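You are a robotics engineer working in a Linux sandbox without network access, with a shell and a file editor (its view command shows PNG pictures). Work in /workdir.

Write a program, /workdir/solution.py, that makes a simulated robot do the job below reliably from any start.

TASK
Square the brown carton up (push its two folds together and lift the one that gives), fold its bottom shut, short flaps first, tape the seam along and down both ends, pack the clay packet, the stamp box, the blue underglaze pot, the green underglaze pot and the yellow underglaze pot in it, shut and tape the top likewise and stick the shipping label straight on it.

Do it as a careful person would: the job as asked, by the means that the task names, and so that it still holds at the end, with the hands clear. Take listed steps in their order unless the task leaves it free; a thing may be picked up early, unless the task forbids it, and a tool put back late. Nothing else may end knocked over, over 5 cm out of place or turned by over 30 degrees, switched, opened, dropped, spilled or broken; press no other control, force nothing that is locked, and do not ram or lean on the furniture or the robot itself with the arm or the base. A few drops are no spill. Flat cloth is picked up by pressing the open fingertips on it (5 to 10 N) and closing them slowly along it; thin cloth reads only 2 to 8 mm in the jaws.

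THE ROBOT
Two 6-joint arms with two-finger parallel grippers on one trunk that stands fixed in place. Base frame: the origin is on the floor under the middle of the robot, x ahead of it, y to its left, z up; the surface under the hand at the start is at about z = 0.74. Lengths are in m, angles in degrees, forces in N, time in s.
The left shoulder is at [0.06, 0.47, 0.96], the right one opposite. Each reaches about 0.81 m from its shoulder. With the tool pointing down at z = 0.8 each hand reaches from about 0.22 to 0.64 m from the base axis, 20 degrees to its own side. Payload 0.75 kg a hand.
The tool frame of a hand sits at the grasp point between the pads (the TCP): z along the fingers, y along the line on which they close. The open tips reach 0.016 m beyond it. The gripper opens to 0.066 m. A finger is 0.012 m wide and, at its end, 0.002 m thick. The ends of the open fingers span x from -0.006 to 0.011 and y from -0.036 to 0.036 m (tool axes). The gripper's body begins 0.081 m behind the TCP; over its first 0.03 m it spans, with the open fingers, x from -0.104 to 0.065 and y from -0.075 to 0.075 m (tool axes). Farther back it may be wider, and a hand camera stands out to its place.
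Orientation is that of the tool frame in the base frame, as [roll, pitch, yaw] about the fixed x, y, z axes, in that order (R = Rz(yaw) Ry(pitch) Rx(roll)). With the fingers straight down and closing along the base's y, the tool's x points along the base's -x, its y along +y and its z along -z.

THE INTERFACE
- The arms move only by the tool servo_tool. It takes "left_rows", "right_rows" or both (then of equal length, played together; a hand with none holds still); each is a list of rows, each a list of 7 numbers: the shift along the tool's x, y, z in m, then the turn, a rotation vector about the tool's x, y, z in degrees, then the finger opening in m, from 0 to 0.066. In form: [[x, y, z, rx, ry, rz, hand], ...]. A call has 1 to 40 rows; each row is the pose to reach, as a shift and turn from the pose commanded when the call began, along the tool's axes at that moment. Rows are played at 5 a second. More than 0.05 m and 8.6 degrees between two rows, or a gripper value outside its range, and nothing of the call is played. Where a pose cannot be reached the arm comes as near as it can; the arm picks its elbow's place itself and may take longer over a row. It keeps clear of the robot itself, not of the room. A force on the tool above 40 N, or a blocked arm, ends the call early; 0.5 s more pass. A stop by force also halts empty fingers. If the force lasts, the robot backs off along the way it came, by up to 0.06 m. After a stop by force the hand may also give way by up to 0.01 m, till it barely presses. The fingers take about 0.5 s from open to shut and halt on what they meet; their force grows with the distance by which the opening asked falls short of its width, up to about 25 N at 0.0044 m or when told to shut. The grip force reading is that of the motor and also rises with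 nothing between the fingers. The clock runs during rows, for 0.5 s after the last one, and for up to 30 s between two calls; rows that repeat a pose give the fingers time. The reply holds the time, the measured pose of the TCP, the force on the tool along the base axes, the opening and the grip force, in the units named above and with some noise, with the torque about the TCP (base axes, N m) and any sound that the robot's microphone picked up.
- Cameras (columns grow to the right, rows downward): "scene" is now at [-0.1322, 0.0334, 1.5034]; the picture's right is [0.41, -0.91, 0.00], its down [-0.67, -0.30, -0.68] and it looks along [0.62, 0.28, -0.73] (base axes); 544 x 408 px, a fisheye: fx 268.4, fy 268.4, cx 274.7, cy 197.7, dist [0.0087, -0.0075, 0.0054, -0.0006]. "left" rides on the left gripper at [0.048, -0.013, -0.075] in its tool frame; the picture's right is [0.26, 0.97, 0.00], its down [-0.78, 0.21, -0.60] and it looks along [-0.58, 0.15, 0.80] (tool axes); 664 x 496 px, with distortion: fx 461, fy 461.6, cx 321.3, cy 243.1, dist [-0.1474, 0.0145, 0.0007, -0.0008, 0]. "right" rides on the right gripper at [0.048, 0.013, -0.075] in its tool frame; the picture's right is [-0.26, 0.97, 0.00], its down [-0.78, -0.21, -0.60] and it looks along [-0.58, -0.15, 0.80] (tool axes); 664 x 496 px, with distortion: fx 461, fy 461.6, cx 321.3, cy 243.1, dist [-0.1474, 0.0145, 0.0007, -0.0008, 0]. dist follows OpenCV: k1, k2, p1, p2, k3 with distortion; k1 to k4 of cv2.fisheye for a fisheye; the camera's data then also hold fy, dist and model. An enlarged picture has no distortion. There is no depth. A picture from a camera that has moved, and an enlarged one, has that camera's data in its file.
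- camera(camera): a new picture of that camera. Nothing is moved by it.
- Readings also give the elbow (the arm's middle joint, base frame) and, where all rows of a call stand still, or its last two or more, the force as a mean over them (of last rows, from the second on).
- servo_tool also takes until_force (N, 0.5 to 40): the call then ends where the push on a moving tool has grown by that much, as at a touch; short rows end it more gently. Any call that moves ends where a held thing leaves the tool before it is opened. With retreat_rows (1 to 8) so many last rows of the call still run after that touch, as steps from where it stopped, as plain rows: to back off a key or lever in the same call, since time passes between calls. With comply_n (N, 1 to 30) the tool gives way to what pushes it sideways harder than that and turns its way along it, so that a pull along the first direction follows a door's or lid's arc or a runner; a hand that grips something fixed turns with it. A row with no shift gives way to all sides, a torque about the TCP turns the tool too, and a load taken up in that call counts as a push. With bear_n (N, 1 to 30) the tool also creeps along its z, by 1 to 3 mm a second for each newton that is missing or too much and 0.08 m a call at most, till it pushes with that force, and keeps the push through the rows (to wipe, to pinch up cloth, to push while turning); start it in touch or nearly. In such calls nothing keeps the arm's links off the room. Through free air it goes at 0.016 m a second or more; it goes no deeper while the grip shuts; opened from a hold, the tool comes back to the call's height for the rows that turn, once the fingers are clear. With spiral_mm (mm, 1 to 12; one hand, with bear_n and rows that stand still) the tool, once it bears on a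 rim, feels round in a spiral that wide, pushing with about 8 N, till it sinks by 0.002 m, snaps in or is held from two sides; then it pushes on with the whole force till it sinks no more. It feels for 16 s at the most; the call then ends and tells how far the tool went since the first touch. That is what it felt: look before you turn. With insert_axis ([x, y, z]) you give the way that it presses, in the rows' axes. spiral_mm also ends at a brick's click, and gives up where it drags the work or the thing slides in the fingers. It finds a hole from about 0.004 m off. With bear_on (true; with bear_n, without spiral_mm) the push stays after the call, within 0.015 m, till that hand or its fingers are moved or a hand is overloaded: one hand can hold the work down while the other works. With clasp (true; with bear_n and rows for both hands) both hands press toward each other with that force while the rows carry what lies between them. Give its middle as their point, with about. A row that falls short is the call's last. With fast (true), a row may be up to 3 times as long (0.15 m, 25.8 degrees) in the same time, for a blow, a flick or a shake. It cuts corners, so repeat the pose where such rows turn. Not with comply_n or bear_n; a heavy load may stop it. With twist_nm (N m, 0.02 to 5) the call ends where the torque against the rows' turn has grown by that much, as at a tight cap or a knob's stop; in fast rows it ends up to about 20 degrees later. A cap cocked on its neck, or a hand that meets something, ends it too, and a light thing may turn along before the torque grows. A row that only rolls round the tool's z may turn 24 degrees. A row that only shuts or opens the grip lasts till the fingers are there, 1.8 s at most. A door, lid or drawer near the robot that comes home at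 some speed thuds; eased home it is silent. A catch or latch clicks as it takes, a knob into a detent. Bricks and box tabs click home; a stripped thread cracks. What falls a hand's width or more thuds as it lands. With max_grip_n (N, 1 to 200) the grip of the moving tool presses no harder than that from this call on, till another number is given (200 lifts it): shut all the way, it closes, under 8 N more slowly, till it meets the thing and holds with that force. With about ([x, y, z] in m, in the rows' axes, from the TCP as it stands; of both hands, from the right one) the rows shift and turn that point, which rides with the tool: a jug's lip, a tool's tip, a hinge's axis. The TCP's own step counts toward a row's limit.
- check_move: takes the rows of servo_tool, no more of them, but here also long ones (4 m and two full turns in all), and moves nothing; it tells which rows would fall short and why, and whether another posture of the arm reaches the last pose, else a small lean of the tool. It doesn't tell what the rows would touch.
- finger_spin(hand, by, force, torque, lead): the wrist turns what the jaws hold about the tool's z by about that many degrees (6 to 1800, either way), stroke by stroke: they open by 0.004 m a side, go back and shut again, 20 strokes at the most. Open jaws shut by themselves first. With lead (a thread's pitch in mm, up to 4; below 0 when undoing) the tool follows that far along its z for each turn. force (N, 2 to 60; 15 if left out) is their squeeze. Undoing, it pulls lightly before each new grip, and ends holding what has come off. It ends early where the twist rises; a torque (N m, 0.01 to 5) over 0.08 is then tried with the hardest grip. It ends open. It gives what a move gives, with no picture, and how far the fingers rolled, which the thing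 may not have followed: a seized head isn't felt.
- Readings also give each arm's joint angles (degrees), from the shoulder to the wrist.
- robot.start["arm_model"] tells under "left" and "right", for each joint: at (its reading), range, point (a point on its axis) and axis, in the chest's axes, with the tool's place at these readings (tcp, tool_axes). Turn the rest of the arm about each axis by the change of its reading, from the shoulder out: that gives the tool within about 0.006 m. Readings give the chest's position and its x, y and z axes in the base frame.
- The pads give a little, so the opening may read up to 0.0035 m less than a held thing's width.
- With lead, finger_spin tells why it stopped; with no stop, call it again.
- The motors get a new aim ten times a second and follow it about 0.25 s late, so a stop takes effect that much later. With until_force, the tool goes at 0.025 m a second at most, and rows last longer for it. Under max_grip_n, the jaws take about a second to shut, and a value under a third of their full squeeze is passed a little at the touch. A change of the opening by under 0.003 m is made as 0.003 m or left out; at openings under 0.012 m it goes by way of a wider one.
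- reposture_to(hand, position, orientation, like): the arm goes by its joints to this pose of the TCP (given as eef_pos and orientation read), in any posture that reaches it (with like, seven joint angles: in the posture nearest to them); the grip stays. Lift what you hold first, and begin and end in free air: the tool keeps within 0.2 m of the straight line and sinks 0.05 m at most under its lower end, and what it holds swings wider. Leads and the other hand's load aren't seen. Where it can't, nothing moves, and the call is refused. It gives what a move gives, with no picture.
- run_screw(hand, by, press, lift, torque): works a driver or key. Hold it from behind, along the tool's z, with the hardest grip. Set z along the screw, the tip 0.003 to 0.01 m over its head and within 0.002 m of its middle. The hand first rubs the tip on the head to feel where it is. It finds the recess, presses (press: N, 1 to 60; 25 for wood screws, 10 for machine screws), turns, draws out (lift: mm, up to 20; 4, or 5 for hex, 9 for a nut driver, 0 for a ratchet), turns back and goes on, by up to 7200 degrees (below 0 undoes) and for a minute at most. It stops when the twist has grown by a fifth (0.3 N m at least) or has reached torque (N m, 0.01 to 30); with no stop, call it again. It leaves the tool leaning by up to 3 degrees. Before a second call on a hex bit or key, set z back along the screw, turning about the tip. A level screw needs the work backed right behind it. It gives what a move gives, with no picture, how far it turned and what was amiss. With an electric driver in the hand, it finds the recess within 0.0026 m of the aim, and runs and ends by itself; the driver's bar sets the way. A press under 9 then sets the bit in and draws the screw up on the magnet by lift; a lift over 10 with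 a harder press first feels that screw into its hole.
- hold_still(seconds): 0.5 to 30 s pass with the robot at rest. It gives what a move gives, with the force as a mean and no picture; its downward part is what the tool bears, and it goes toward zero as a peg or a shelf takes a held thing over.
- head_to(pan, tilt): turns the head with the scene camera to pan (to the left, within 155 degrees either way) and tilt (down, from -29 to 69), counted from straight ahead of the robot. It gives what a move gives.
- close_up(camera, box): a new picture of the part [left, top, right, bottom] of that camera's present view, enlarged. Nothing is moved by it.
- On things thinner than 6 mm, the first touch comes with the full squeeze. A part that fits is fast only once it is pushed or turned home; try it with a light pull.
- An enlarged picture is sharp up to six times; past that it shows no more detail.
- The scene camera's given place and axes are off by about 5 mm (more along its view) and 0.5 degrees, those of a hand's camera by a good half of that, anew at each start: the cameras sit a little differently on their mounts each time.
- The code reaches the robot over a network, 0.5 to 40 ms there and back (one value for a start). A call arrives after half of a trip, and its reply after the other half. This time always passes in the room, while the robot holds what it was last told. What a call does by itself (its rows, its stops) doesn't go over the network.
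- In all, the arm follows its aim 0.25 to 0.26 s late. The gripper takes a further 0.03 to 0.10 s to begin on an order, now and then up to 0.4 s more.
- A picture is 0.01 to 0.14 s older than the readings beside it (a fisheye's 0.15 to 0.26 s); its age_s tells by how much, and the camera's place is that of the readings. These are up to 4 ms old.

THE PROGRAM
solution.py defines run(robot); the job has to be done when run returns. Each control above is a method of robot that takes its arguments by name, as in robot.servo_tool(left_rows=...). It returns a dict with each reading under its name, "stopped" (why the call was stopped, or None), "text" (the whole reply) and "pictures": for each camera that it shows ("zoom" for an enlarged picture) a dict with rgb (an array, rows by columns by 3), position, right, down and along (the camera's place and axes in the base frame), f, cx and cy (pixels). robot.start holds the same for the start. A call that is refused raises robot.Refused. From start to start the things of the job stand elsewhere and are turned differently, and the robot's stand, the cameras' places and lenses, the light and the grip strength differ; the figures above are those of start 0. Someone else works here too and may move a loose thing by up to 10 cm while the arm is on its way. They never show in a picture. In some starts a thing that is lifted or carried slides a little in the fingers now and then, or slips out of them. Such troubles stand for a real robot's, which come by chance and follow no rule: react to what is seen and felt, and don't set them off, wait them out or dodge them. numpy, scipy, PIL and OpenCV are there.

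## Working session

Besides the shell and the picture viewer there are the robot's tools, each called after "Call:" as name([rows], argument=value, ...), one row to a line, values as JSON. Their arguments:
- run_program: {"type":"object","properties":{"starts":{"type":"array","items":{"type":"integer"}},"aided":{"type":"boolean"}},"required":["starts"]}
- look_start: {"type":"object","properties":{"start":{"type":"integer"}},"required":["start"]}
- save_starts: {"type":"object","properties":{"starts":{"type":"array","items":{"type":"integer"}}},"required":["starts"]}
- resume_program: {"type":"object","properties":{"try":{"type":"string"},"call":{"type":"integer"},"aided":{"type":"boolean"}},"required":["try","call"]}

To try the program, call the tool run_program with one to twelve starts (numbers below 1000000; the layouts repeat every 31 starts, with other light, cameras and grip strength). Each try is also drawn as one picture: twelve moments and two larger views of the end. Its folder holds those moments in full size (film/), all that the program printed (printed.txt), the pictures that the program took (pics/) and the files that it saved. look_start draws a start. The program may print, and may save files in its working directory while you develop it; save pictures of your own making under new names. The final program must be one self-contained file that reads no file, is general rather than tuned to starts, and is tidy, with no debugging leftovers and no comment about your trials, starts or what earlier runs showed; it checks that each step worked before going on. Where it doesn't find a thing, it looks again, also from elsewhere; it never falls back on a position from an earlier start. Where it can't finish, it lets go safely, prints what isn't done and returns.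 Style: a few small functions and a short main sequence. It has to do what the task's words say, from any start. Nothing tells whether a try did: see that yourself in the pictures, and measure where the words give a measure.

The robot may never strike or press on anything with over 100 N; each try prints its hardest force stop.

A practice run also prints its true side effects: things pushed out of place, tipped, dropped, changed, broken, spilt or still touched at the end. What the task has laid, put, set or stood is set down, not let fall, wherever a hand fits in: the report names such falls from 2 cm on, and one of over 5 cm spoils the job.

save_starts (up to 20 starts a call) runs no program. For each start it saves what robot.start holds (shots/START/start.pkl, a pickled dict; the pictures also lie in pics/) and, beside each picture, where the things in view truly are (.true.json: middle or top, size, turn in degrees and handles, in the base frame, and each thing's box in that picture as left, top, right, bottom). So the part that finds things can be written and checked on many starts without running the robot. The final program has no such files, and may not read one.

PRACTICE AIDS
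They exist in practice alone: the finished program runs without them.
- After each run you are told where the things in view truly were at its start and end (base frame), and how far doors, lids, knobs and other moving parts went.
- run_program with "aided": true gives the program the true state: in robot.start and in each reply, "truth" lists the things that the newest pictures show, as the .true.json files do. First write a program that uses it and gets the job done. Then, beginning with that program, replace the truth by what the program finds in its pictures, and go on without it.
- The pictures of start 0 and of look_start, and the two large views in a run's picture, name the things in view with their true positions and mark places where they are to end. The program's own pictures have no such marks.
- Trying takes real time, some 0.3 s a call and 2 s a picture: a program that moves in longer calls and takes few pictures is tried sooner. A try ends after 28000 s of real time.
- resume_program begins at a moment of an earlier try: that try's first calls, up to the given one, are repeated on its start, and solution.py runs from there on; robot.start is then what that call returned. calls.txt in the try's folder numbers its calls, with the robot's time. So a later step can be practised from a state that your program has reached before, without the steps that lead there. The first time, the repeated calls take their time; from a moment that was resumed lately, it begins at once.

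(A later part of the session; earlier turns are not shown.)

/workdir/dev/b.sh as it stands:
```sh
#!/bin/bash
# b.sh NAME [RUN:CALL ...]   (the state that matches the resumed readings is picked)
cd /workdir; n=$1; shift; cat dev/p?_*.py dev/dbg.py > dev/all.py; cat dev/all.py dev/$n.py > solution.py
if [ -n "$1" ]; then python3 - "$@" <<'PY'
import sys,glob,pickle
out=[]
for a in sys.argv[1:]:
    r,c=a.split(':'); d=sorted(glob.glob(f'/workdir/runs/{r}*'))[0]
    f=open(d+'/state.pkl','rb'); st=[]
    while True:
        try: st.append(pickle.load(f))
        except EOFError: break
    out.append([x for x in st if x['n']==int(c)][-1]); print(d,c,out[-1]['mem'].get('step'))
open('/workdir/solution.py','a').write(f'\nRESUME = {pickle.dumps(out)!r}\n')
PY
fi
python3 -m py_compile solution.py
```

Call:
run_program(starts=[2,12,20,21,5,22], aided=true)

```text
start 2: the program ran to its end; ended at 207 s after 107 calls; force stops 1, the hardest at 40 N; side effects: none; picture: runs/112_start2/film.png
truly, at the start (base frame, m): brown carton middle [0.48, -0.156, 0.742], turned -82.0 degrees; clay packet middle [0.501, 0.221, 0.759], turned 177.0 degrees; brown carton inside top [0.431, -0.163, 0.818], turned -82.0 degrees; stamp box middle [0.509, 0.056, 0.756], turned -89.0 degrees; blue underglaze pot middle [0.349, 0.126, 0.763], turned -142.0 degrees; green underglaze pot middle [0.418, 0.014, 0.763], turned -58.0 degrees; yellow underglaze pot middle [0.426, 0.182, 0.763], turned 85.0 degrees; shipping label middle [0.616, 0.2, 0.815], turned -93.0 degrees; brown carton left bottom flap middle [0.387, -0.134, 0.748], turned to 0.0 degrees (shut 90.0, open 0.0); brown carton front bottom flap middle [0.388, -0.169, 0.742], turned to 0.0 degrees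 (shut 90.0, open 0.0); brown carton back bottom flap middle [0.408, -0.317, 0.751], turned to 0.0 degrees (shut 90.0, open 0.0); brown carton left wall middle [0.476, -0.121, 0.748], turned to 2.0 degrees (shut 90.0, open 0.0); brown carton back wall middle [0.501, -0.304, 0.751], turned to 178.0 degrees (shut 90.0, open 0.0); brown carton left top flap middle [0.565, -0.109, 0.748], turned to 0.0 degrees (shut 90.0, open 0.0); brown carton front top flap middle [0.573, -0.143, 0.742], turned to 0.0 degrees (shut 90.0, open 0.0); brown carton back top flap middle [0.594, -0.292, 0.751], turned to 0.0 degrees (shut 90.0, open 0.0)
truly, at the end (base frame, m): brown carton middle [0.393, 0.154, 0.742], turned -89.0 degrees; clay packet middle [0.281, 0.451, 0.759], turned -93.0 degrees; brown carton inside top [0.343, 0.153, 0.818], turned -89.0 degrees; stamp box middle [0.375, 0.369, 0.756], turned -92.0 degrees; blue underglaze pot middle [0.278, 0.54, 0.763], turned -141.0 degrees; green underglaze pot middle [0.358, 0.453, 0.763], turned -56.0 degrees; yellow underglaze pot middle [0.338, 0.54, 0.763], turned 86.0 degrees; shipping label middle [0.616, 0.2, 0.815], turned -93.0 degrees; middle mould piece middle [0.485, 0.563, 0.779], turned -98.0 degrees; brown carton left bottom flap middle [0.302, 0.207, 0.795], turned to 0.0 degrees (shut 90.0, open 0.0); middle mould piece middle [0.55, 0.478, 0.779], turned -85.0 degrees; red wedge middle [0.475, 0.686, 0.797], turned -90.0 degrees; brown carton left wall middle [0.392, 0.209, 0.795], turned to 41.4 degrees (shut 90.0, open 0.0); brown carton left top flap middle [0.482, 0.211, 0.795], turned to 0.0 degrees (shut 90.0, open 0.0); pressure block middle [0.595, 0.565, 0.775], turned -86.0 degrees; slip funnel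 middle [0.475, 0.737, 0.769], turned -90.0 degrees
truly, parts that move: brown carton left bottom flap turns from 90 (shut) to 0 (open) degrees: 0 at the start, 0 to 0 on the way, 0 at the end; brown carton front bottom flap turns from 90 (shut) to 0 (open) degrees: 0 at the start, 0 to 0.2 on the way, 0.2 at the end; brown carton back bottom flap turns from 90 (shut) to 0 (open) degrees: 0 at the start, 0 to 0 on the way, 0 at the end; brown carton left wall turns from 90 (shut) to 0 (open) degrees: 2 at the start, 2 to 92.2 on the way, 41.4 at the end; brown carton back wall turns from 90 (shut) to 0 (open) degrees: 178 at the start, 87.8 to 178 on the way, 138.6 at the end; brown carton left top flap turns from 90 (shut) to 0 (open) degrees: 0 at the start, 0 to 0 on the way, 0 at the end; brown carton front top flap turns from 90 (shut) to 0 (open) degrees: 0 at the start, 0 to 0.2 on the way, 0.2 at the end; brown carton back top flap turns from 90 (shut) to 0 (open) degrees: 0 at the start, 0 to 0 on the way, 0 at the end

start 12: the program ran to its end; ended at 676 s after 332 calls; force stops 1, the hardest at 40 N; side effects: none; picture: runs/112_start12/film.png
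truly, at the start (base frame, m): brown carton middle [0.484, -0.243, 0.742], turned -64.0 degrees; clay packet middle [0.481, 0.167, 0.759], turned 13.0 degrees; brown carton inside top [0.439, -0.265, 0.818], turned -64.0 degrees; stamp box middle [0.433, 0.038, 0.756], turned 73.0 degrees; blue underglaze pot middle [0.4, 0.151, 0.763], turned 177.0 degrees; green underglaze pot middle [0.613, 0.151, 0.763], turned 28.0 degrees; yellow underglaze pot middle [0.489, -0.061, 0.763], turned -2.0 degrees; shipping label middle [0.582, 0.003, 0.815], turned -91.0 degrees; brown carton left bottom flap middle [0.388, -0.251, 0.748], turned to 0.0 degrees (shut 90.0, open 0.0); brown carton front bottom flap middle [0.4, -0.284, 0.742], turned to 0.0 degrees (shut 90.0, open 0.0); brown carton left wall middle [0.469, -0.211, 0.748], turned to 2.0 degrees (shut 90.0, open 0.0); brown carton back bottom flap middle [0.465, -0.419, 0.751], turned to 0.0 degrees (shut 90.0, open 0.0); brown carton back wall middle [0.549, -0.378, 0.751], turned to 178.0 degrees (shut 90.0, open 0.0); brown carton left top flap middle [0.55, -0.172, 0.748], turned to 0.0 degrees (shut 90.0, open 0.0); brown carton front top flap middle [0.568, -0.202, 0.742], turned to 0.0 degrees (shut 90.0, open 0.0); label feeder middle [0.608, 0.002, 0.777], turned -91.0 degrees
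truly, at the end (base frame, m): brown carton middle [0.564, 0.088, 0.874], turned -140.0 degrees; clay packet middle [0.361, 0.541, 0.759], turned 96.0 degrees; brown carton inside top [0.542, 0.114, 0.79], turned -140.0 degrees; stamp box middle [0.278, 0.451, 0.756], turned 97.0 degrees; blue underglaze pot middle [0.271, 0.539, 0.763], turned 177.0 degrees; green underglaze pot middle [0.436, 0.364, 0.763], turned 28.0 degrees; yellow underglaze pot middle [0.437, 0.54, 0.763], turned 16.0 degrees; shipping label middle [0.585, 0.002, 0.833], turned -91.0 degrees; brown carton back top flap middle [0.433, 0.232, 0.822], turned to -70.2 degrees (shut 90.0, open 0.0); middle mould piece middle [0.535, 0.513, 0.779], turned -98.0 degrees; brown carton left top flap middle [0.572, 0.245, 0.904], turned to 1.1 degrees (shut 90.0, open 0.0); red wedge middle [0.525, 0.636, 0.797], turned -90.0 degrees; brown carton right top flap middle [0.402, 0.1, 0.904], turned to -0.9 degrees (shut 90.0, open 0.0); middle mould piece middle [0.6, 0.428, 0.779], turned -85.0 degrees; brown carton front top flap middle [0.533, 0.124, 0.955], turned to -10.8 degrees (shut 90.0, open 0.0); slip funnel middle [0.525, 0.687, 0.769], turned -90.0 degrees
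truly, parts that move: brown carton left bottom flap turns from 90 (shut) to 0 (open) degrees: 0 at the start, -4.2 to 144.6 on the way, 89.8 at the end; brown carton front bottom flap turns from 90 (shut) to 0 (open) degrees: 0 at the start, -28.6 to 90.4 on the way, 90.1 at the end; brown carton left wall turns from 90 (shut) to 0 (open) degrees: 2 at the start, 2 to 135 on the way, 87.4 at the end; brown carton back bottom flap turns from 90 (shut) to 0 (open) degrees: 0 at the start, -37.3 to 90.4 on the way, 90 at the end; brown carton back wall turns from 90 (shut) to 0 (open) degrees: 178 at the start, 45 to 178 on the way, 92.6 at the end; brown carton left top flap turns from 90 (shut) to 0 (open) degrees: 0 at the start, -2 to 1.4 on the way, 1.1 at the end; brown carton front top flap turns from 90 (shut) to 0 (open) degrees: 0 at the start, -28 to 4 on the way, -10.8 at the end; brown carton back top flap turns from 90 (shut) to 0 (open) degrees: 0 at the start, -120.3 to 4.9 on the way, -70.2 at the end

start 20: the program ran to its end; ended at 1430 s after 718 calls; force stops 0; side effects: none; picture: runs/112_start20/film.png
truly, at the start (base frame, m): clay packet middle [0.383, 0.138, 0.759], turned -95.0 degrees; brown carton inside top [0.254, -0.195, 0.818], turned -85.0 degrees; stamp box middle [0.445, 0.024, 0.756], turned 112.0 degrees; blue underglaze pot middle [0.277, 0.11, 0.763], turned 5.0 degrees; green underglaze pot middle [0.341, 0.037, 0.763], turned -67.0 degrees; yellow underglaze pot middle [0.493, -0.101, 0.763], turned 43.0 degrees; shipping label middle [0.545, 0.101, 0.815], turned -92.0 degrees; brown carton left wall middle [0.3, -0.155, 0.748], turned to 2.0 degrees (shut 90.0, open 0.0); brown carton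 front top flap middle [0.397, -0.182, 0.742], turned to 0.0 degrees (shut 90.0, open 0.0); brown carton left top flap middle [0.39, -0.147, 0.748], turned to 0.0 degrees (shut 90.0, open 0.0); brown carton back wall middle [0.316, -0.34, 0.751], turned to 178.0 degrees (shut 90.0, open 0.0); brown carton back top flap middle [0.409, -0.331, 0.751], turned to 0.0 degrees (shut 90.0, open 0.0); brown carton left bottom flap middle [0.21, -0.163, 0.748], turned to 0.0 degrees (shut 90.0, open 0.0); brown carton back bottom flap middle [0.223, -0.348, 0.751], turned to 0.0 degrees (shut 90.0, open 0.0); label feeder middle [0.571, 0.1, 0.777], turned -92.0 degrees; leaflet middle [0.713, -0.191, 0.873], turned -91.0 degrees
truly, at the end (base frame, m): brown carton middle [0.447, -0.045, 0.797], turned -41.0 degrees; green underglaze pot middle [0.404, -0.092, 0.766], turned -14.0 degrees; shipping label middle [0.421, -0.084, 0.855], turned -127.0 degrees; middle mould piece middle [0.385, 0.563, 0.779], turned -98.0 degrees; middle mould piece middle [0.45, 0.478, 0.779], turned -85.0 degrees; red wedge middle [0.375, 0.686, 0.797], turned -90.0 degrees; pressure block middle [0.495, 0.565, 0.775], turned -86.0 degrees; red tape gun middle [0.498, -0.545, 0.769], turned 26.0 degrees; brown carton back top flap middle [0.376, -0.137, 0.853], turned to 90.3 degrees (shut 90.0, open 0.0); slip funnel middle [0.375, 0.737, 0.769], turned -90.0 degrees; brown carton back wall middle [0.351, -0.166, 0.797], turned to 92.1 degrees (shut 90.0, open 0.0); brown carton right top flap middle [0.454, -0.154, 0.846], turned to 94.3 degrees (shut 90.0, open 0.0); brown carton right wall middle [0.484, -0.178, 0.797], turned to 87.9 degrees (shut 90.0, open 0.0); slip funnel middle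 [0.375, 0.783, 0.769], turned -90.0 degrees
truly, parts that move: brown carton left wall turns from 90 (shut) to 0 (open) degrees: 2 at the start, 2 to 135 on the way, 87.9 at the end; brown carton front top flap turns from 90 (shut) to 0 (open) degrees: 0 at the start, -116.4 to 90.4 on the way, 90.3 at the end; brown carton left top flap turns from 90 (shut) to 0 (open) degrees: 0 at the start, -84.6 to 146.5 on the way, 90.5 at the end; brown carton back wall turns from 90 (shut) to 0 (open) degrees: 178 at the start, 45 to 178 on the way, 92.1 at the end; brown carton back top flap turns from 90 (shut) to 0 (open) degrees: 0 at the start, -30 to 90.5 on the way, 90.3 at the end; brown carton left bottom flap turns from 90 (shut) to 0 (open) degrees: 0 at the start, -1.8 to 158.9 on the way, 89.7 at the end; brown carton back bottom flap turns from 90 (shut) to 0 (open) degrees: 0 at the start, -35.7 to 90.5 on the way, 90 at the end; brown carton front bottom flap turns from 90 (shut) to 0 (open) degrees: 0 at the start, -29.5 to 90.5 on the way, 90 at the end

start 21: the program ran to its end; ended at 1724 s after 866 calls; force stops 0; side effects: none; picture: runs/112_start21/film.png
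truly, at the start (base frame, m): brown carton middle [0.469, -0.26, 0.742], turned -88.0 degrees; clay packet middle [0.362, 0.066, 0.759], turned 47.0 degrees; brown carton inside top [0.419, -0.262, 0.818], turned -88.0 degrees; stamp box middle [0.623, -0.131, 0.756], turned 47.0 degrees; blue underglaze pot middle [0.469, -0.029, 0.763], turned -80.0 degrees; green underglaze pot middle [0.464, 0.092, 0.763], turned -90.0 degrees; yellow underglaze pot middle [0.319, -0.051, 0.763], turned 22.0 degrees; shipping label middle [0.553, 0.03, 0.815], turned -86.0 degrees; brown carton back wall middle [0.474, -0.41, 0.751], turned to 178.0 degrees (shut 90.0, open 0.0); brown carton back bottom flap middle [0.381, -0.414, 0.751], turned to 0.0 degrees (shut 90.0, open 0.0); brown carton back top flap middle [0.568, -0.407, 0.751], turned to 0.0 degrees (shut 90.0, open 0.0); brown carton left wall middle [0.467, -0.225, 0.748], turned to 2.0 degrees (shut 90.0, open 0.0); brown carton front bottom flap middle [0.375, -0.264, 0.742], turned to 0.0 degrees (shut 90.0, open 0.0); brown carton left bottom flap middle [0.377, -0.229, 0.748], turned to 0.0 degrees (shut 90.0, open 0.0); brown carton front top flap middle [0.562, -0.257, 0.742], turned to 0.0 degrees (shut 90.0, open 0.0); brown carton left top flap middle [0.557, -0.222, 0.748], turned to 0.0 degrees (shut 90.0, open 0.0)
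truly, at the end (base frame, m): brown carton middle [0.43, -0.052, 0.797], turned -40.0 degrees; green underglaze pot middle [0.388, -0.112, 0.767], turned -39.0 degrees; shipping label middle [0.553, 0.03, 0.815], turned -86.0 degrees; red wedge middle [0.425, 0.586, 0.797], turned -90.0 degrees; middle mould piece middle [0.435, 0.464, 0.779], turned -98.0 degrees; middle mould piece middle [0.5, 0.379, 0.779], turned -85.0 degrees; slip funnel middle [0.425, 0.637, 0.769], turned -90.0 degrees; pressure block middle [0.545, 0.465, 0.775], turned -86.0 degrees; slip funnel middle [0.425, 0.683, 0.769], turned -90.0 degrees; brown carton back top flap middle [0.36, -0.143, 0.853], turned to 90.3 degrees (shut 90.0, open 0.0); brown carton right top flap middle [0.439, -0.16, 0.847], turned to 93.8 degrees (shut 90.0, open 0.0); brown carton back wall middle [0.335, -0.172, 0.797], turned to 91.7 degrees (shut 90.0, open 0.0); funnel stand middle [0.425, 0.683, 0.751], turned -90.0 degrees; red tape gun middle [0.512, -0.624, 0.769], turned -4.0 degrees; slip funnel middle [0.425, 0.729, 0.769], turned -90.0 degrees; brown carton right wall middle [0.468, -0.184, 0.797], turned to 88.3 degrees (shut 90.0, open 0.0)
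truly, parts that move: brown carton back wall turns from 90 (shut) to 0 (open) degrees: 178 at the start, 45 to 178 on the way, 91.7 at the end; brown carton back bottom flap turns from 90 (shut) to 0 (open) degrees: 0 at the start, -35.7 to 90.5 on the way, 90 at the end; brown carton back top flap turns from 90 (shut) to 0 (open) degrees: 0 at the start, -32.2 to 90.4 on the way, 90.3 at the end; brown carton left wall turns from 90 (shut) to 0 (open) degrees: 2 at the start, 2 to 135 on the way, 88.3 at the end; brown carton front bottom flap turns from 90 (shut) to 0 (open) degrees: 0 at the start, -30.2 to 90.4 on the way, 90 at the end; brown carton left bottom flap turns from 90 (shut) to 0 (open) degrees: 0 at the start, -2.6 to 151 on the way, 89.7 at the end; brown carton front top flap turns from 90 (shut) to 0 (open) degrees: 0 at the start, -116.8 to 90.5 on the way, 90.4 at the end; brown carton left top flap turns from 90 (shut) to 0 (open) degrees: 0 at the start, -84.7 to 146.5 on the way, 90.7 at the end

start 5: the program ran to its end; ended at 1042 s after 508 calls; force stops 3, the hardest at 48 N; side effects: carton back top is still touched; carton front top is still touched; picture: runs/112_start5/film.png
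truly, at the start (base frame, m): clay packet middle [0.54, 0.319, 0.759], turned -61.0 degrees; brown carton inside top [0.339, -0.114, 0.818], turned -81.0 degrees; stamp box middle [0.465, 0.139, 0.756], turned -99.0 degrees; blue underglaze pot middle [0.369, 0.176, 0.763], turned -87.0 degrees; green underglaze pot middle [0.318, 0.311, 0.763], turned 55.0 degrees; yellow underglaze pot middle [0.404, 0.058, 0.763], turned -6.0 degrees; shipping label middle [0.574, 0.175, 0.815], turned -92.0 degrees; brown carton left bottom flap middle [0.294, -0.086, 0.748], turned to 0.0 degrees (shut 90.0, open 0.0); brown carton front bottom flap middle [0.295, -0.121, 0.742], turned to 0.0 degrees (shut 90.0, open 0.0); brown carton left wall middle [0.382, -0.071, 0.748], turned to 2.0 degrees (shut 90.0, open 0.0); brown carton back bottom flap middle [0.32, -0.269, 0.751], turned to 0.0 degrees (shut 90.0, open 0.0); brown carton back wall middle [0.412, -0.254, 0.751], turned to 178.0 degrees (shut 90.0, open 0.0); brown carton left top flap middle [0.471, -0.057, 0.748], turned to 0.0 degrees (shut 90.0, open 0.0); brown carton front top flap middle [0.481, -0.091, 0.742], turned to 0.0 degrees (shut 90.0, open 0.0); brown carton back top flap middle [0.505, -0.239, 0.751], turned to 0.0 degrees (shut 90.0, open 0.0); label feeder middle [0.6, 0.174, 0.777], turned -92.0 degrees
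truly, at the end (base frame, m): stamp box middle [0.441, -0.108, 0.763], turned -37.0 degrees; green underglaze pot middle [0.374, -0.087, 0.766], turned 112.0 degrees; shipping label middle [0.574, 0.175, 0.815], turned -92.0 degrees; brown carton left top flap middle [0.321, -0.057, 0.846], turned to 95.1 degrees (shut 90.0, open 0.0); brown carton left wall middle [0.29, -0.035, 0.797], turned to 87.9 degrees (shut 90.0, open 0.0); brown carton front top flap middle [0.401, -0.069, 0.854], turned to 88.3 degrees (shut 90.0, open 0.0); brown carton back top flap middle [0.359, -0.134, 0.852], turned to 90.8 degrees (shut 90.0, open 0.0); brown carton back wall middle [0.336, -0.165, 0.797], turned to 92.1 degrees (shut 90.0, open 0.0); brown carton right top flap middle [0.44, -0.147, 0.839], turned to 105.4 degrees (shut 90.0, open 0.0); brown carton back bottom flap middle [0.359, -0.134, 0.742], turned to 90.1 degrees (shut 90.0, open 0.0); brown carton right wall middle [0.47, -0.168, 0.797], turned to 87.9 degrees (shut 90.0, open 0.0); red tape gun middle [0.45, -0.386, 0.789], turned -84.0 degrees; label feeder middle [0.6, 0.174, 0.777], turned -92.0 degrees; leaflet middle [0.717, -0.134, 0.873], turned -94.0 degrees
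truly, parts that move: brown carton left bottom flap turns from 90 (shut) to 0 (open) degrees: 0 at the start, 0 to 158 on the way, 89.7 at the end; brown carton front bottom flap turns from 90 (shut) to 0 (open) degrees: 0 at the start, -29.6 to 90.8 on the way, 90.1 at the end; brown carton left wall turns from 90 (shut) to 0 (open) degrees: 2 at the start, 2 to 135 on the way, 87.9 at the end; brown carton back bottom flap turns from 90 (shut) to 0 (open) degrees: 0 at the start, -36 to 90.5 on the way, 90.1 at the end; brown carton back wall turns from 90 (shut) to 0 (open) degrees: 178 at the start, 45 to 178 on the way, 92.1 at the end; brown carton left top flap turns from 90 (shut) to 0 (open) degrees: 0 at the start, -88.5 to 146.6 on the way, 95.1 at the end; brown carton front top flap turns from 90 (shut) to 0 (open) degrees: 0 at the start, -119.7 to 90.4 on the way, 88.3 at the end; brown carton back top flap turns from 90 (shut) to 0 (open) degrees: 0 at the start, -29.5 to 90.8 on the way, 90.8 at the end

start 22: the program ran to its end; ended at 1029 s after 505 calls; force stops 0; side effects: none; picture: runs/112_start22/film.png
truly, at the start (base frame, m): brown carton middle [0.429, -0.042, 0.742], turned -90.0 degrees; clay packet middle [0.393, 0.279, 0.759], turned 7.0 degrees; brown carton inside top [0.38, -0.042, 0.818], turned -90.0 degrees; stamp box middle [0.492, 0.137, 0.756], turned -51.0 degrees; blue underglaze pot middle [0.34, 0.128, 0.763], turned -78.0 degrees; green underglaze pot middle [0.501, 0.263, 0.763], turned 10.0 degrees; yellow underglaze pot middle [0.318, 0.215, 0.763], turned 116.0 degrees; shipping label middle [0.613, 0.182, 0.815], turned -79.0 degrees; brown carton left bottom flap middle [0.339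, -0.007, 0.748], turned to 0.0 degrees (shut 90.0, open 0.0); brown carton front bottom flap middle [0.335, -0.042, 0.742], turned to 0.0 degrees (shut 90.0, open 0.0); label feeder middle [0.639, 0.186, 0.777], turned -79.0 degrees; brown carton left wall middle [0.429, -0.007, 0.748], turned to 2.0 degrees (shut 90.0, open 0.0); brown carton back bottom flap middle [0.335, -0.192, 0.751], turned to 0.0 degrees (shut 90.0, open 0.0); brown carton left top flap middle [0.519, -0.007, 0.748], turned to 0.0 degrees (shut 90.0, open 0.0); brown carton back wall middle [0.429, -0.192, 0.751], turned to 178.0 degrees (shut 90.0, open 0.0); middle mould piece middle [0.5, 0.579, 0.779], turned -85.0 degrees
truly, at the end (base frame, m): brown carton middle [0.436, -0.042, 0.797], turned -41.0 degrees; green underglaze pot middle [0.393, -0.098, 0.766], turned 63.0 degrees; shipping label middle [0.405, -0.078, 0.855], turned -133.0 degrees; red tape gun middle [0.465, -0.48, 0.769], turned -16.0 degrees; middle mould piece middle [0.5, 0.579, 0.779], turned -85.0 degrees; middle mould piece middle [0.435, 0.664, 0.779], turned -98.0 degrees; brown carton back top flap middle [0.364, -0.133, 0.853], turned to 90.2 degrees (shut 90.0, open 0.0); brown carton right top flap middle [0.442, -0.152, 0.846], turned to 94.4 degrees (shut 90.0, open 0.0); brown carton back wall middle [0.339, -0.162, 0.797], turned to 92.6 degrees (shut 90.0, open 0.0); pressure block middle [0.545, 0.665, 0.775], turned -86.0 degrees; red wedge middle [0.425, 0.786, 0.797], turned -90.0 degrees; brown carton right wall middle [0.471, -0.176, 0.797], turned to 87.4 degrees (shut 90.0, open 0.0)
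truly, parts that move: brown carton left bottom flap turns from 90 (shut) to 0 (open) degrees: 0 at the start, -2.6 to 150.8 on the way, 89.7 at the end; brown carton front bottom flap turns from 90 (shut) to 0 (open) degrees: 0 at the start, -34.3 to 90.4 on the way, 90 at the end; brown carton left wall turns from 90 (shut) to 0 (open) degrees: 2 at the start, 2 to 135 on the way, 87.4 at the end; brown carton back bottom flap turns from 90 (shut) to 0 (open) degrees: 0 at the start, -26.7 to 90.4 on the way, 90 at the end; brown carton left top flap turns from 90 (shut) to 0 (open) degrees: 0 at the start, -85.5 to 146.5 on the way, 90.1 at the end; brown carton back wall turns from 90 (shut) to 0 (open) degrees: 178 at the start, 45 to 178 on the way, 92.6 at the end; brown carton front top flap turns from 90 (shut) to 0 (open) degrees: 0 at the start, -122.4 to 90.4 on the way, 90.3 at the end; brown carton right bottom flap turns from 90 (shut) to 0 (open) degrees: -0 at the start, -1.1 to 157.1 on the way, 89.7 at the end
```

```bash
cd /workdir; python3 dev/s.py 112 | sed 's/![0-9]* [a-z]*>set_down l the force on the tool chan; //g' | cut -c1-900
```

```text
112_start12 #clear:8 #open:83 f f f t3 f t36 t87 #stand:135 #bring:142 bb #spread:151 b #short:157 b #long:165 bb g [True] b w16,16,15,15 #flip:264 b (-0.008) #flare:272 bbb !308 lay_far_flap_out>bear l the force on the tool pass; !314 lay_far_flap_out>bear l the arm was blocked (hand ; !318 lay_far_flap_out>bear l the arm was blocked (hand ; FAILURE the carton is not to be seen [main, 2054, flare, 1315, see_box, 2034, see_box, 859, find, 329]; 
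112_start2 #clear:8 #open:68 f f t33 !96 open_carton>overfold r the force on the tool pass; FAILURE the carton is not to be seen [main, 2054, open_carton, 1028, see_tube, 2029, see_tube, 851, find, 329]; 
112_start20 #clear:7 #open:82 f f f t39 t92 #stand:122 #bring:129 bb #spread:138 b #short:144 b #long:152 bb g [True] b w18,16,16,16 #flip:243 b (0.01) #flare:251 bbbb #pack:297 bbbbb #back:374 bb #short2:386 b #long2:395 bb g [False] bb g [False] bb g [True] b w17,2,1,2 b g [True] b w16,16,16,14 #label:687 bb stuck -2,30 4.7 0.68; 
112_start21 #clear:8 !no IK 61 right 3 626,-123,771 d 0.594 clear_the_table>shif; !no IK 62 right 0 626,-123,771 d 0.594 clear_the_table>shif; !66 shift>set_down r the force on the tool chan; #open:83 f f t37 t92 #stand:116 #bring:123 bb #spread:132 b #short:138 b #long:146 bb g [True] b w2,2,2,1 b g [True] b w18,12,1,2 b (-0.004) bb g [True] b w17,17,16,16 #flip:390 b (-0.01) #flare:398 bbbb #pack:444 bbbbb #back:521 bb #short2:533 b #long2:542 bb g [True] b w2,2,3,3 b g [True] b w2,3,2,2 b g [True] b w2,2,3,3 b g [True] b w2,2,1,3 FAILURE the tape does not hold [main, 2054, seal, 1606]; 
112_start22 #clear:8 #open:68 f f t38 t91 #stand:101 #bring:108 bb #spread:117 b #short:123 b #long:131 bb g [True] b w20,19,19,19 #flip:224 b (-0.008) #flare:232 bbbb #pack:278 bbbbb #back:355 bbb #short2:375 b #long2:384 bb g [True] b w17,17,17,9 #label:474 bb stuck 4,30 -1.6 0.8; 
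112_start5 #clear:8 !51 pick>lift l the held thing left the to; #open:80 f f t42 t92 #stand:113 #bring:120 bb #spread:129 bb #short:142 b #long:150 bb g [True] b w20,20,19,19 #flip:243 b (0.006) #flare:251 bbbb #pack:297 bb !320 pick>lift l the force on the tool pass; off L p287,445,785 e0,0,0 r0,0,0 f-2,2,10 w66 |; b b b #back:388 bbb #short2:408 b #long2:417 bb g again the tape has not taken hold; [False] !469 tape>put_gun_back r the force on the tool pass; !470 tape>put_gun_back r the force on the tool pass; bbb FAILURE the tape gun is not to be seen [main, 2054, seal, 1603, tape, 1590, take_gun, 1426, see_gun, 841, find, 329]; 
```

```bash
cd /workdir; ls; ls dev; wc -l dev/p?_*.py dev/full.py; cat dev/full.py; cat dev/f.sh
```

```text
__pycache__
dev
pics
runs
shots
solution.py
start0
tmp
all.py
b.sh
dbg.py
e1.py
e10.py
e11.py
e12.py
e13.py
e14.py
e15.py
e16.py
e17.py
e18.py
e19.py
e2.py
e20.py
e21.py
e22.py
e23.py
e24.py
e25.py
e3.py
e4.py
e5.py
e6.py
e7.py
e8.py
e9.py
f.sh
fm.py
full.py
gunlib.py
k.sh
l.sh
lib.py
m.py
mock.py
mockx.py
old
p0_base.py
p1_sight.py
p2_flat.py
p2_moves.py
p3_flaps.py
p4_tape.py
p5_items.py
p6_label.py
s.py
t.sh
x10.py
x10_ok.py
  359 dev/p0_base.py
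  531 dev/p1_sight.py
  165 dev/p2_flat.py
  118 dev/p2_moves.py
  190 dev/p3_flaps.py
  243 dev/p4_tape.py
  210 dev/p5_items.py
   92 dev/p6_label.py
   10 dev/full.py
 1918 total
STEPS=[('clear',clear_the_table),('open',open_carton),('stand',stand_up),('bring',lambda b,B:bring_to(b,B,B.station(BOTTOM_UP),0)),
 ('spread',lambda b,B:(spread_long_flaps(b,B.box),bring_to(b,B,B.station(BOTTOM_UP),-15))),('short',shut_short_flaps),('long',seal),('flip',turn_over),('flare',flare),('pack',pack_all),
 ('back',bring_back),('short2',shut_short_flaps),('long2',seal),('label',stick_label)]
def main(b):
    b.quiet=True; B=b.bench=b.bench or Bench(b); names=[n for n,_ in STEPS]
    if b.mem.get('step','').startswith('tape'):
        log('## tape'); log('   strip ok',tape(b,B)); B.see_box(90,90); b.mem['step']='label' if b.mem['step']=='tape2' else 'flip'
        if LAST=='=': return
    for n,f in STEPS[names.index(FIRST or b.mem.get('step','clear')):names.index(b.mem['step'] if LAST=='=' else LAST or names[-1])+1]:
        b.mem['step']=n; log('##',n,b.n); f(b,B)
#!/bin/bash
# f.sh LAST|- [FIRST|-] [RUN:CALL ...] : build the full sequence; LAST '=' runs only the resumed step
cd /workdir; l=$1; f=$2; shift; shift; dev/b.sh full "$@"; printf "\nFIRST='%s'; LAST='%s'\n" "${f/-/}" "${l/-/}" >> solution.py
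```

```bash
cd /workdir; cat dev/p0_base.py
```

```text
from collections import namedtuple
from contextlib import suppress
from functools import partial
from itertools import chain, product

import cv2
import numpy as np
from scipy.optimize import least_squares
from scipy.spatial.transform import Rotation

TABLE = 0.74
X, Y, Z = np.eye(3)
ZERO = np.zeros(3)


class Failure(Exception):
    """A step did not work."""


class Astray(Failure):
    """The tape gun has left its way."""


class Dropped(Failure):
    """What a hand carried has slipped out of it."""


# ---------------------------------------------------------------- geometry

def vec(*values):
    return np.array(values, float)


def norm(v):
    return float(np.linalg.norm(v))


def unit(v):
    return np.asarray(v, float) / norm(v)


def cos(degrees):
    return np.cos(np.radians(degrees))


def sin(degrees):
    return np.sin(np.radians(degrees))


def wrap(degrees, period=360):
    return (degrees + period / 2) % period - period / 2


def heading(degrees):
    return X * cos(degrees) + Y * sin(degrees)


def azimuth(v):
    return float(np.degrees(np.arctan2(v[1], v[0])))


def level(p, z=0.0):
    return vec(p[0], p[1], z)


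def turned(rotvec):
    return Rotation.from_rotvec(rotvec, degrees=True).as_matrix()


def rot(axis, degrees):
    return turned(unit(axis) * degrees)


def rotvec(R):
    return Rotation.from_matrix(R).as_rotvec(degrees=True)


def frame(z, y=None, x=None):
    """Tool axes with the fingers along z, and y or x as near as can be to the one given."""
    z = unit(z)
    y = unit(np.cross(z, x) if y is None else y - np.dot(y, z) * z)
    return np.column_stack([np.cross(y, z), y, z])


def sloped(direction, degrees):
    """A level direction, tipped down."""
    return direction * cos(degrees) - Z * sin(degrees)


DOWN = frame(-Z, Y)


# ---------------------------------------------------------------- arms

UPPER_ARM, FOREARM, HAND, BEND = 0.3058, 0.3, 0.1997, 11.27
TIP, OPEN, REACH = 0.016, 0.066, 0.58
JOINT_RANGE = np.array([[-172, 172], [-100, 68], [5, 175], [-172, 172], [-102, 124], [-172, 172]])
STIFFNESS = vec(75, 230, 160, 100, 170, 12)
FRICTION = vec(0.25, 0.5, 0.38, 0.14, 0.12, 0.38)
SAG = vec(0, 0.4, 0.1, 0, 0, 0)

# A waypoint: place, axes, opening, and the force that the hand is to exert. None keeps what was.
Way = namedtuple('Way', 'p R grip push', defaults=(None,) * 4)


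class Arm:
    """The readings, the aim and the kinematics of one arm."""

    def __init__(self, side, reply):
        self.side, self.sign = side, 1 if side == 'left' else -1
        self.shoulder = vec(0.06, 0.47 * self.sign, 0.96)
        self.hold(0, ZERO, ZERO)
        self.read(reply)
        self.aim_here(min(self.width, OPEN))

    def read(self, reply):
        key = self.side + '_'
        if key + 'eef_pos' in reply:
            self.p = np.array(reply[key + 'eef_pos'])
            self.R = Rotation.from_euler('xyz', reply[key + 'orientation'], degrees=True).as_matrix()
            self.force = np.array(reply[key + 'contact_force'])
            self.width = reply[key + 'width']
            self.q = np.array(reply[key + 'joint angles'])[[0, 1, 3, 4, 5, 6]]

    def hold(self, weight, middle, lever):
        """The weight in the hand, its middle and the point that pushes (tool axes)."""
        self.weight, self.middle, self.lever = weight, middle, lever

    def aim_here(self, grip):
        self.goal = Way(self.p, self.R, grip, ZERO)
        self.command = (self.p, self.R)
        self.goal_q, self.slack = self.q, np.zeros(6)

    def chain(self, q):
        """The tool's place and axes, the joints' axes and a point on each."""
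        base = rot(Z, -self.sign * q[0])
        elbow = self.shoulder + base @ rot(Y, q[1] + BEND) @ Z * UPPER_ARM
        fore = base @ rot(Y, q[1] + q[2])
        wrist = elbow + fore @ Z * FOREARM
        roll = fore @ rot(Z, -self.sign * q[3])
        R = roll @ rot(Y, q[4]) @ rot(Z, -self.sign * q[5])
        axes = [-self.sign * Z, base @ Y, base @ Y, -self.sign * fore @ Z, roll @ Y, -self.sign * R @ Z]
        return wrist + R @ Z * HAND, R, np.array(axes), np.array([self.shoulder] * 2 + [elbow] + [wrist] * 3)

    def solve(self, p, R, near=None):
        """Joint angles for a pose (those nearest to near, else with the wrist bent down), or None."""
        w = p - R @ Z * HAND - self.shoulder
        d = norm(w)
        if not 0.1 < d < UPPER_ARM + FOREARM - 0.003:
            return None
        lean = np.degrees(np.arctan2(norm(w[:2]), w[2]))
        upper = lean - np.degrees(np.arccos((UPPER_ARM ** 2 + d * d - FOREARM ** 2) / (2 * UPPER_ARM * d))) - BEND
        fore = lean + np.degrees(np.arccos((FOREARM ** 2 + d * d - UPPER_ARM ** 2) / (2 * FOREARM * d)))
        M = (rot(Z, azimuth(w)) @ rot(Y, fore)).T @ R
        found = []
        for s in (1, -1):
            q = vec(-self.sign * azimuth(w), upper, fore - upper, -self.sign * azimuth(s * M[:, 2]),
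                    s * np.degrees(np.arccos(np.clip(M[2, 2], -1, 1))), -self.sign * azimuth(s * M[2] * (-1, 1, 1)))
            if np.all((q > JOINT_RANGE[:, 0]) & (q < JOINT_RANGE[:, 1])):
                found.append(q)
        return min(found, key=lambda q: q[4] < 0 if near is None else norm(q - near), default=None)

    def compensate(self, way):
        """The pose to command so that the soft joints come to rest at way and exert its push."""
        q = self.solve(way.p, way.R, self.goal_q)
        if q is None:
            return way.p, way.R
        self.slack = np.clip(self.slack + (q - self.goal_q) * 4, -FRICTION, FRICTION)
        self.goal_q = q
        _, _, axes, points = self.chain(q)
        torque = sum(np.sum(axes * np.cross(way.p + way.R @ at - points, force), axis=1)
                     for at, force in ((self.lever, way.push), (self.middle, Z * self.weight)))
        return self.chain(q + self.slack - SAG + np.degrees(torque / STIFFNESS))[:2]

    def trim(self, gain=0.8):
        """Take what the free arm misses its goal by as an offset of the command."""
        p, R = self.command
        self.command = (p + gain * (self.p - self.goal.p), turned(gain * rotvec(self.R @ self.goal.R.T)) @ R)

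    def tip(self):
        return self.p + self.R @ Z * TIP

    def reaches(self, way):
        """Whether the arm gets there at ease, with its wrist bent down."""
        if not 0.2 < norm(way.p - way.R @ Z * HAND - self.shoulder) < 0.594:
            return False
        q = self.solve(way.p, way.R)
        return q is not None and q[1] < 66.5 and 15 < q[4] < 118 and abs(q[5]) < 150

    def touch(self, point, R, grip=None, push=None):
        """The waypoint with the fingertips at point; the hand leans from R as far as its reach needs."""
        axis = np.cross(R @ Z, point - self.shoulder)
        for lean in range(45):
            leant = rot(axis, lean) @ R
            wrist = point - leant @ Z * (HAND + TIP) - self.shoulder
            if norm(wrist) < REACH + min(0, 0.15 * (wrist[2] + 0.03)):
                break
        return Way(point - leant @ Z * TIP, leant, grip, push)


def between(a, b, t):
    return Way(a.p + (b.p - a.p) * t, turned(rotvec(b.R @ a.R.T) * t) @ a.R, b.grip, a.push + (b.push - a.push) * t)


def at_tip(point, R, grip=None, push=None, across=0.0):
    """The waypoint that puts the fingertips (or the point across from their middle) at point."""
    return Way(point - R @ vec(0, across, TIP), R, grip, push)


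class Robot:
    """Both arms and the cameras."""

    def __init__(self, api):
        self.api = api
        self.left, self.right = Arm('left', api.start), Arm('right', api.start)
        self.arms = (self.left, self.right)
        self.scene, self.correction, self.heard = None, None, []

    def call(self, name, **arguments):
        reply = getattr(self.api, name)(**arguments)
        for arm in self.arms:
            arm.read(reply)
        self.heard += [sound for line in reply['text'].splitlines() if line.startswith('heard:') for sound in line[6:].replace(',', ' ').split()]
        return reply

    def move(self, paths, speed=0.08, turn=30, **options):
        """Play {arm: waypoints} together, waypoint by waypoint. False if the arms were stopped."""
        paths = {arm: [path] if isinstance(path, Way) else list(path) for arm, path in paths.items()}
        steps, last = [], {arm: arm.goal for arm in paths}
        for i in range(max(map(len, paths.values()))):
            ends = {arm: Way(*(old if new is None else new for new, old in zip(path[min(i, len(path) - 1)], last[arm])))
                    for arm, path in paths.items()}
            seconds = max(max(norm(ends[a].p - last[a].p) / speed, norm(rotvec(ends[a].R @ last[a].R.T)) / turn,
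                              norm(ends[a].push - last[a].push) / 15) for a in paths)
            count = max(1, int(np.ceil(seconds * 5 - 1e-6)))
            steps += [{a: between(last[a], ends[a], (k + 1) / count) for a in paths} for k in range(count)]
            last = ends
        while steps:
            part, steps = steps[:32], steps[32:]
            stopped = self.play(part, options)
            if stopped and 'held thing' not in stopped:
                return False
            if stopped and any(arm.weight and arm.side in stopped for arm in paths):
                raise Dropped('a thing slipped out of the hand')
            if stopped:
                misses = [sum(norm(step[arm].p - arm.p) + norm(step[arm].R - arm.R) / 10 for arm in paths) for step in part]
                steps = part[np.argmin(misses) + 1:] + steps
        return True

    def play(self, steps, options):
        tracks = {arm: [(*arm.compensate(step[arm]), step[arm].grip) for step in steps] for arm in steps[0]}
        gap = max(max(norm(t[0][0] - a.command[0]) / 0.045, norm(rotvec(t[0][1] @ a.command[1].T)) / 8)
                  for a, t in tracks.items())
        rows = {}
        for arm, track in tracks.items():
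            p0, R0 = arm.command
            first = [(*between(Way(p0, R0, 0, ZERO), Way(*track[0][:2], 0, ZERO), k / np.ceil(gap))[:2], track[0][2])
                     for k in range(1, int(np.ceil(gap)))]
            rows[arm.side + '_rows'] = [[*map(float, R0.T @ (p - p0)), *map(float, rotvec(R0.T @ R)), float(grip)]
                                        for p, R, grip in first + track]
        reply = self.call('servo_tool', **rows, **options)
        for arm, track in tracks.items():
            arm.goal, arm.command = steps[-1][arm], track[-1][:2]
            if reply['stopped']:
                arm.aim_here(arm.goal.grip)
            elif abs(arm.q[3] - arm.goal_q[3]) > 120:
                arm.goal_q = arm.q
        return reply['stopped']

    def fly(self, paths, speed=0.17, turn=36):
        """A move through free air."""
        if not self.move(paths, speed, turn):
            raise Failure('an arm met something on its way')
        for arm in paths:
            arm.trim()

    def swing(self, goals, speed=0.17, near=None):
        """Go to {arm: waypoint} by the joints."""
        goals = {arm: arm.touch(way.p + way.R @ Z * TIP, *way[1:]) if arm.solve(way.p, way.R) is None else way for arm, way in goals.items()}
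        ends = {arm: arm.solve(way.p, way.R, near) for arm, way in goals.items()}
        if any(q is None for q in ends.values()):
            raise Failure('a pose is out of reach')
        poses = {arm: [arm.chain(arm.goal_q + (q - arm.goal_q) * t)[:2] for t in np.linspace(0, 1, 201)]
                 for arm, q in ends.items()}
        pace = np.max([[max(norm(b[0] - a[0]) / speed, norm(rotvec(b[1] @ a[1].T)) / 36) for a, b in zip(ps, ps[1:])]
                       for ps in poses.values()], axis=0).cumsum()
        marks = np.searchsorted(pace, np.linspace(0, pace[-1], int(pace[-1] * 5.5) + 2)[1:] - 1e-9) + 1
        self.fly({arm: [Way(*ps[k], goals[arm].grip, goals[arm].push) for k in marks] for arm, ps in poses.items()},
                 speed * 1.1, 39)

    def look(self, pan=-8, tilt=52):
        """Turn the head, and check its camera on the base plate."""
        self.call('head_to', pan=pan, tilt=tilt)
        picture = self.call('camera', camera='scene')['pictures']['scene']
        self.correction = calibration(picture)
        self.scene = corrected(picture, *self.correction)

    def picture(self, arm):
        return corrected(self.call('camera', camera=arm.side)['pictures'][arm.side], gains=self.correction[2])

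    def zoom(self, point, radius):
        """An enlarged picture from the head's camera of what lies within radius of point."""
        u, v = project(self.scene, point)[0]
        half = radius / norm(point - self.scene['position']) * self.scene['f']
        height, width = self.scene['rgb'].shape[:2]
        box = [max(0, u - half), max(0, v - half), min(width - 1, u + half), min(height - 1, v + half)]
        return corrected(self.call('close_up', camera='scene', box=[int(b) for b in box])['pictures']['zoom'], *self.correction)

    def rest(self, *arms):
        """Take these arms up and out of the way."""
        goals = {arm: Way(vec(0.3, 0.47 * arm.sign, 1.08), DOWN, OPEN, ZERO) for arm in arms}
        if all(norm(arm.goal.p - way.p) < 0.001 for arm, way in goals.items()):
            return
        low = [arm for arm in arms if arm.goal.p[2] < 1.0]
        if low:
            self.fly({arm: arm.touch(level(arm.tip(), min(1.02, arm.p[2] + 0.12)), arm.goal.R, None, ZERO) for arm in low})
        self.swing(goals)

    def find(self, name, finder, point, radius, free=()):
        """What finder makes of a picture round point; failing that, with the free arms away and the head turned."""
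        for attempt in range(3):
            if attempt:
                if free:
                    self.rest(*free)
                self.look(-8 + 12 * (-1) ** attempt, 52 + 2 * attempt)
            found = finder(self.zoom(point, radius + 0.05 * attempt))
            if found:
                return found
        raise Failure(f'the {name} is not to be seen')


# ---------------------------------------------------------------- cameras

def lens(picture):
    matrix = np.array([[picture['f'], 0, picture['cx']], [0, picture.get('fy', picture['f']), picture['cy']], [0, 0, 1]])
    axes = np.array([picture['right'], picture['down'], picture['along']], float)
    return matrix, np.array(picture.get('dist', np.zeros(5)), float), axes


def project(picture, points):
    matrix, dist, axes = lens(picture)
    q = (np.reshape(points, (-1, 3)) - picture['position']) @ axes.T
    flat = q[:, :2] / np.maximum(q[:, 2:], 1e-3)
    if picture.get('model') == 'fisheye':
        return cv2.fisheye.distortPoints(flat[:, None], matrix, dist)[:, 0]
    r2 = np.minimum(np.sum(flat ** 2, axis=1, keepdims=True), 2)
    return flat * (1 + dist[0] * r2 + dist[1] * r2 ** 2) * matrix.diagonal()[:2] + matrix[:2, 2]


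def rays(picture, pixels):
    matrix, dist, axes = lens(picture)
    undistort = cv2.fisheye.undistortPoints if picture.get('model') == 'fisheye' else cv2.undistortPoints
    flat = undistort(np.array(pixels, float).reshape(-1, 1, 2), matrix, dist)[:, 0]
    return flat @ axes[:2] + axes[2]


def on_level(picture, pixels, z):
    d = rays(picture, pixels)
    return picture['position'] + d * ((z - picture['position'][2]) / d[:, 2:])
```

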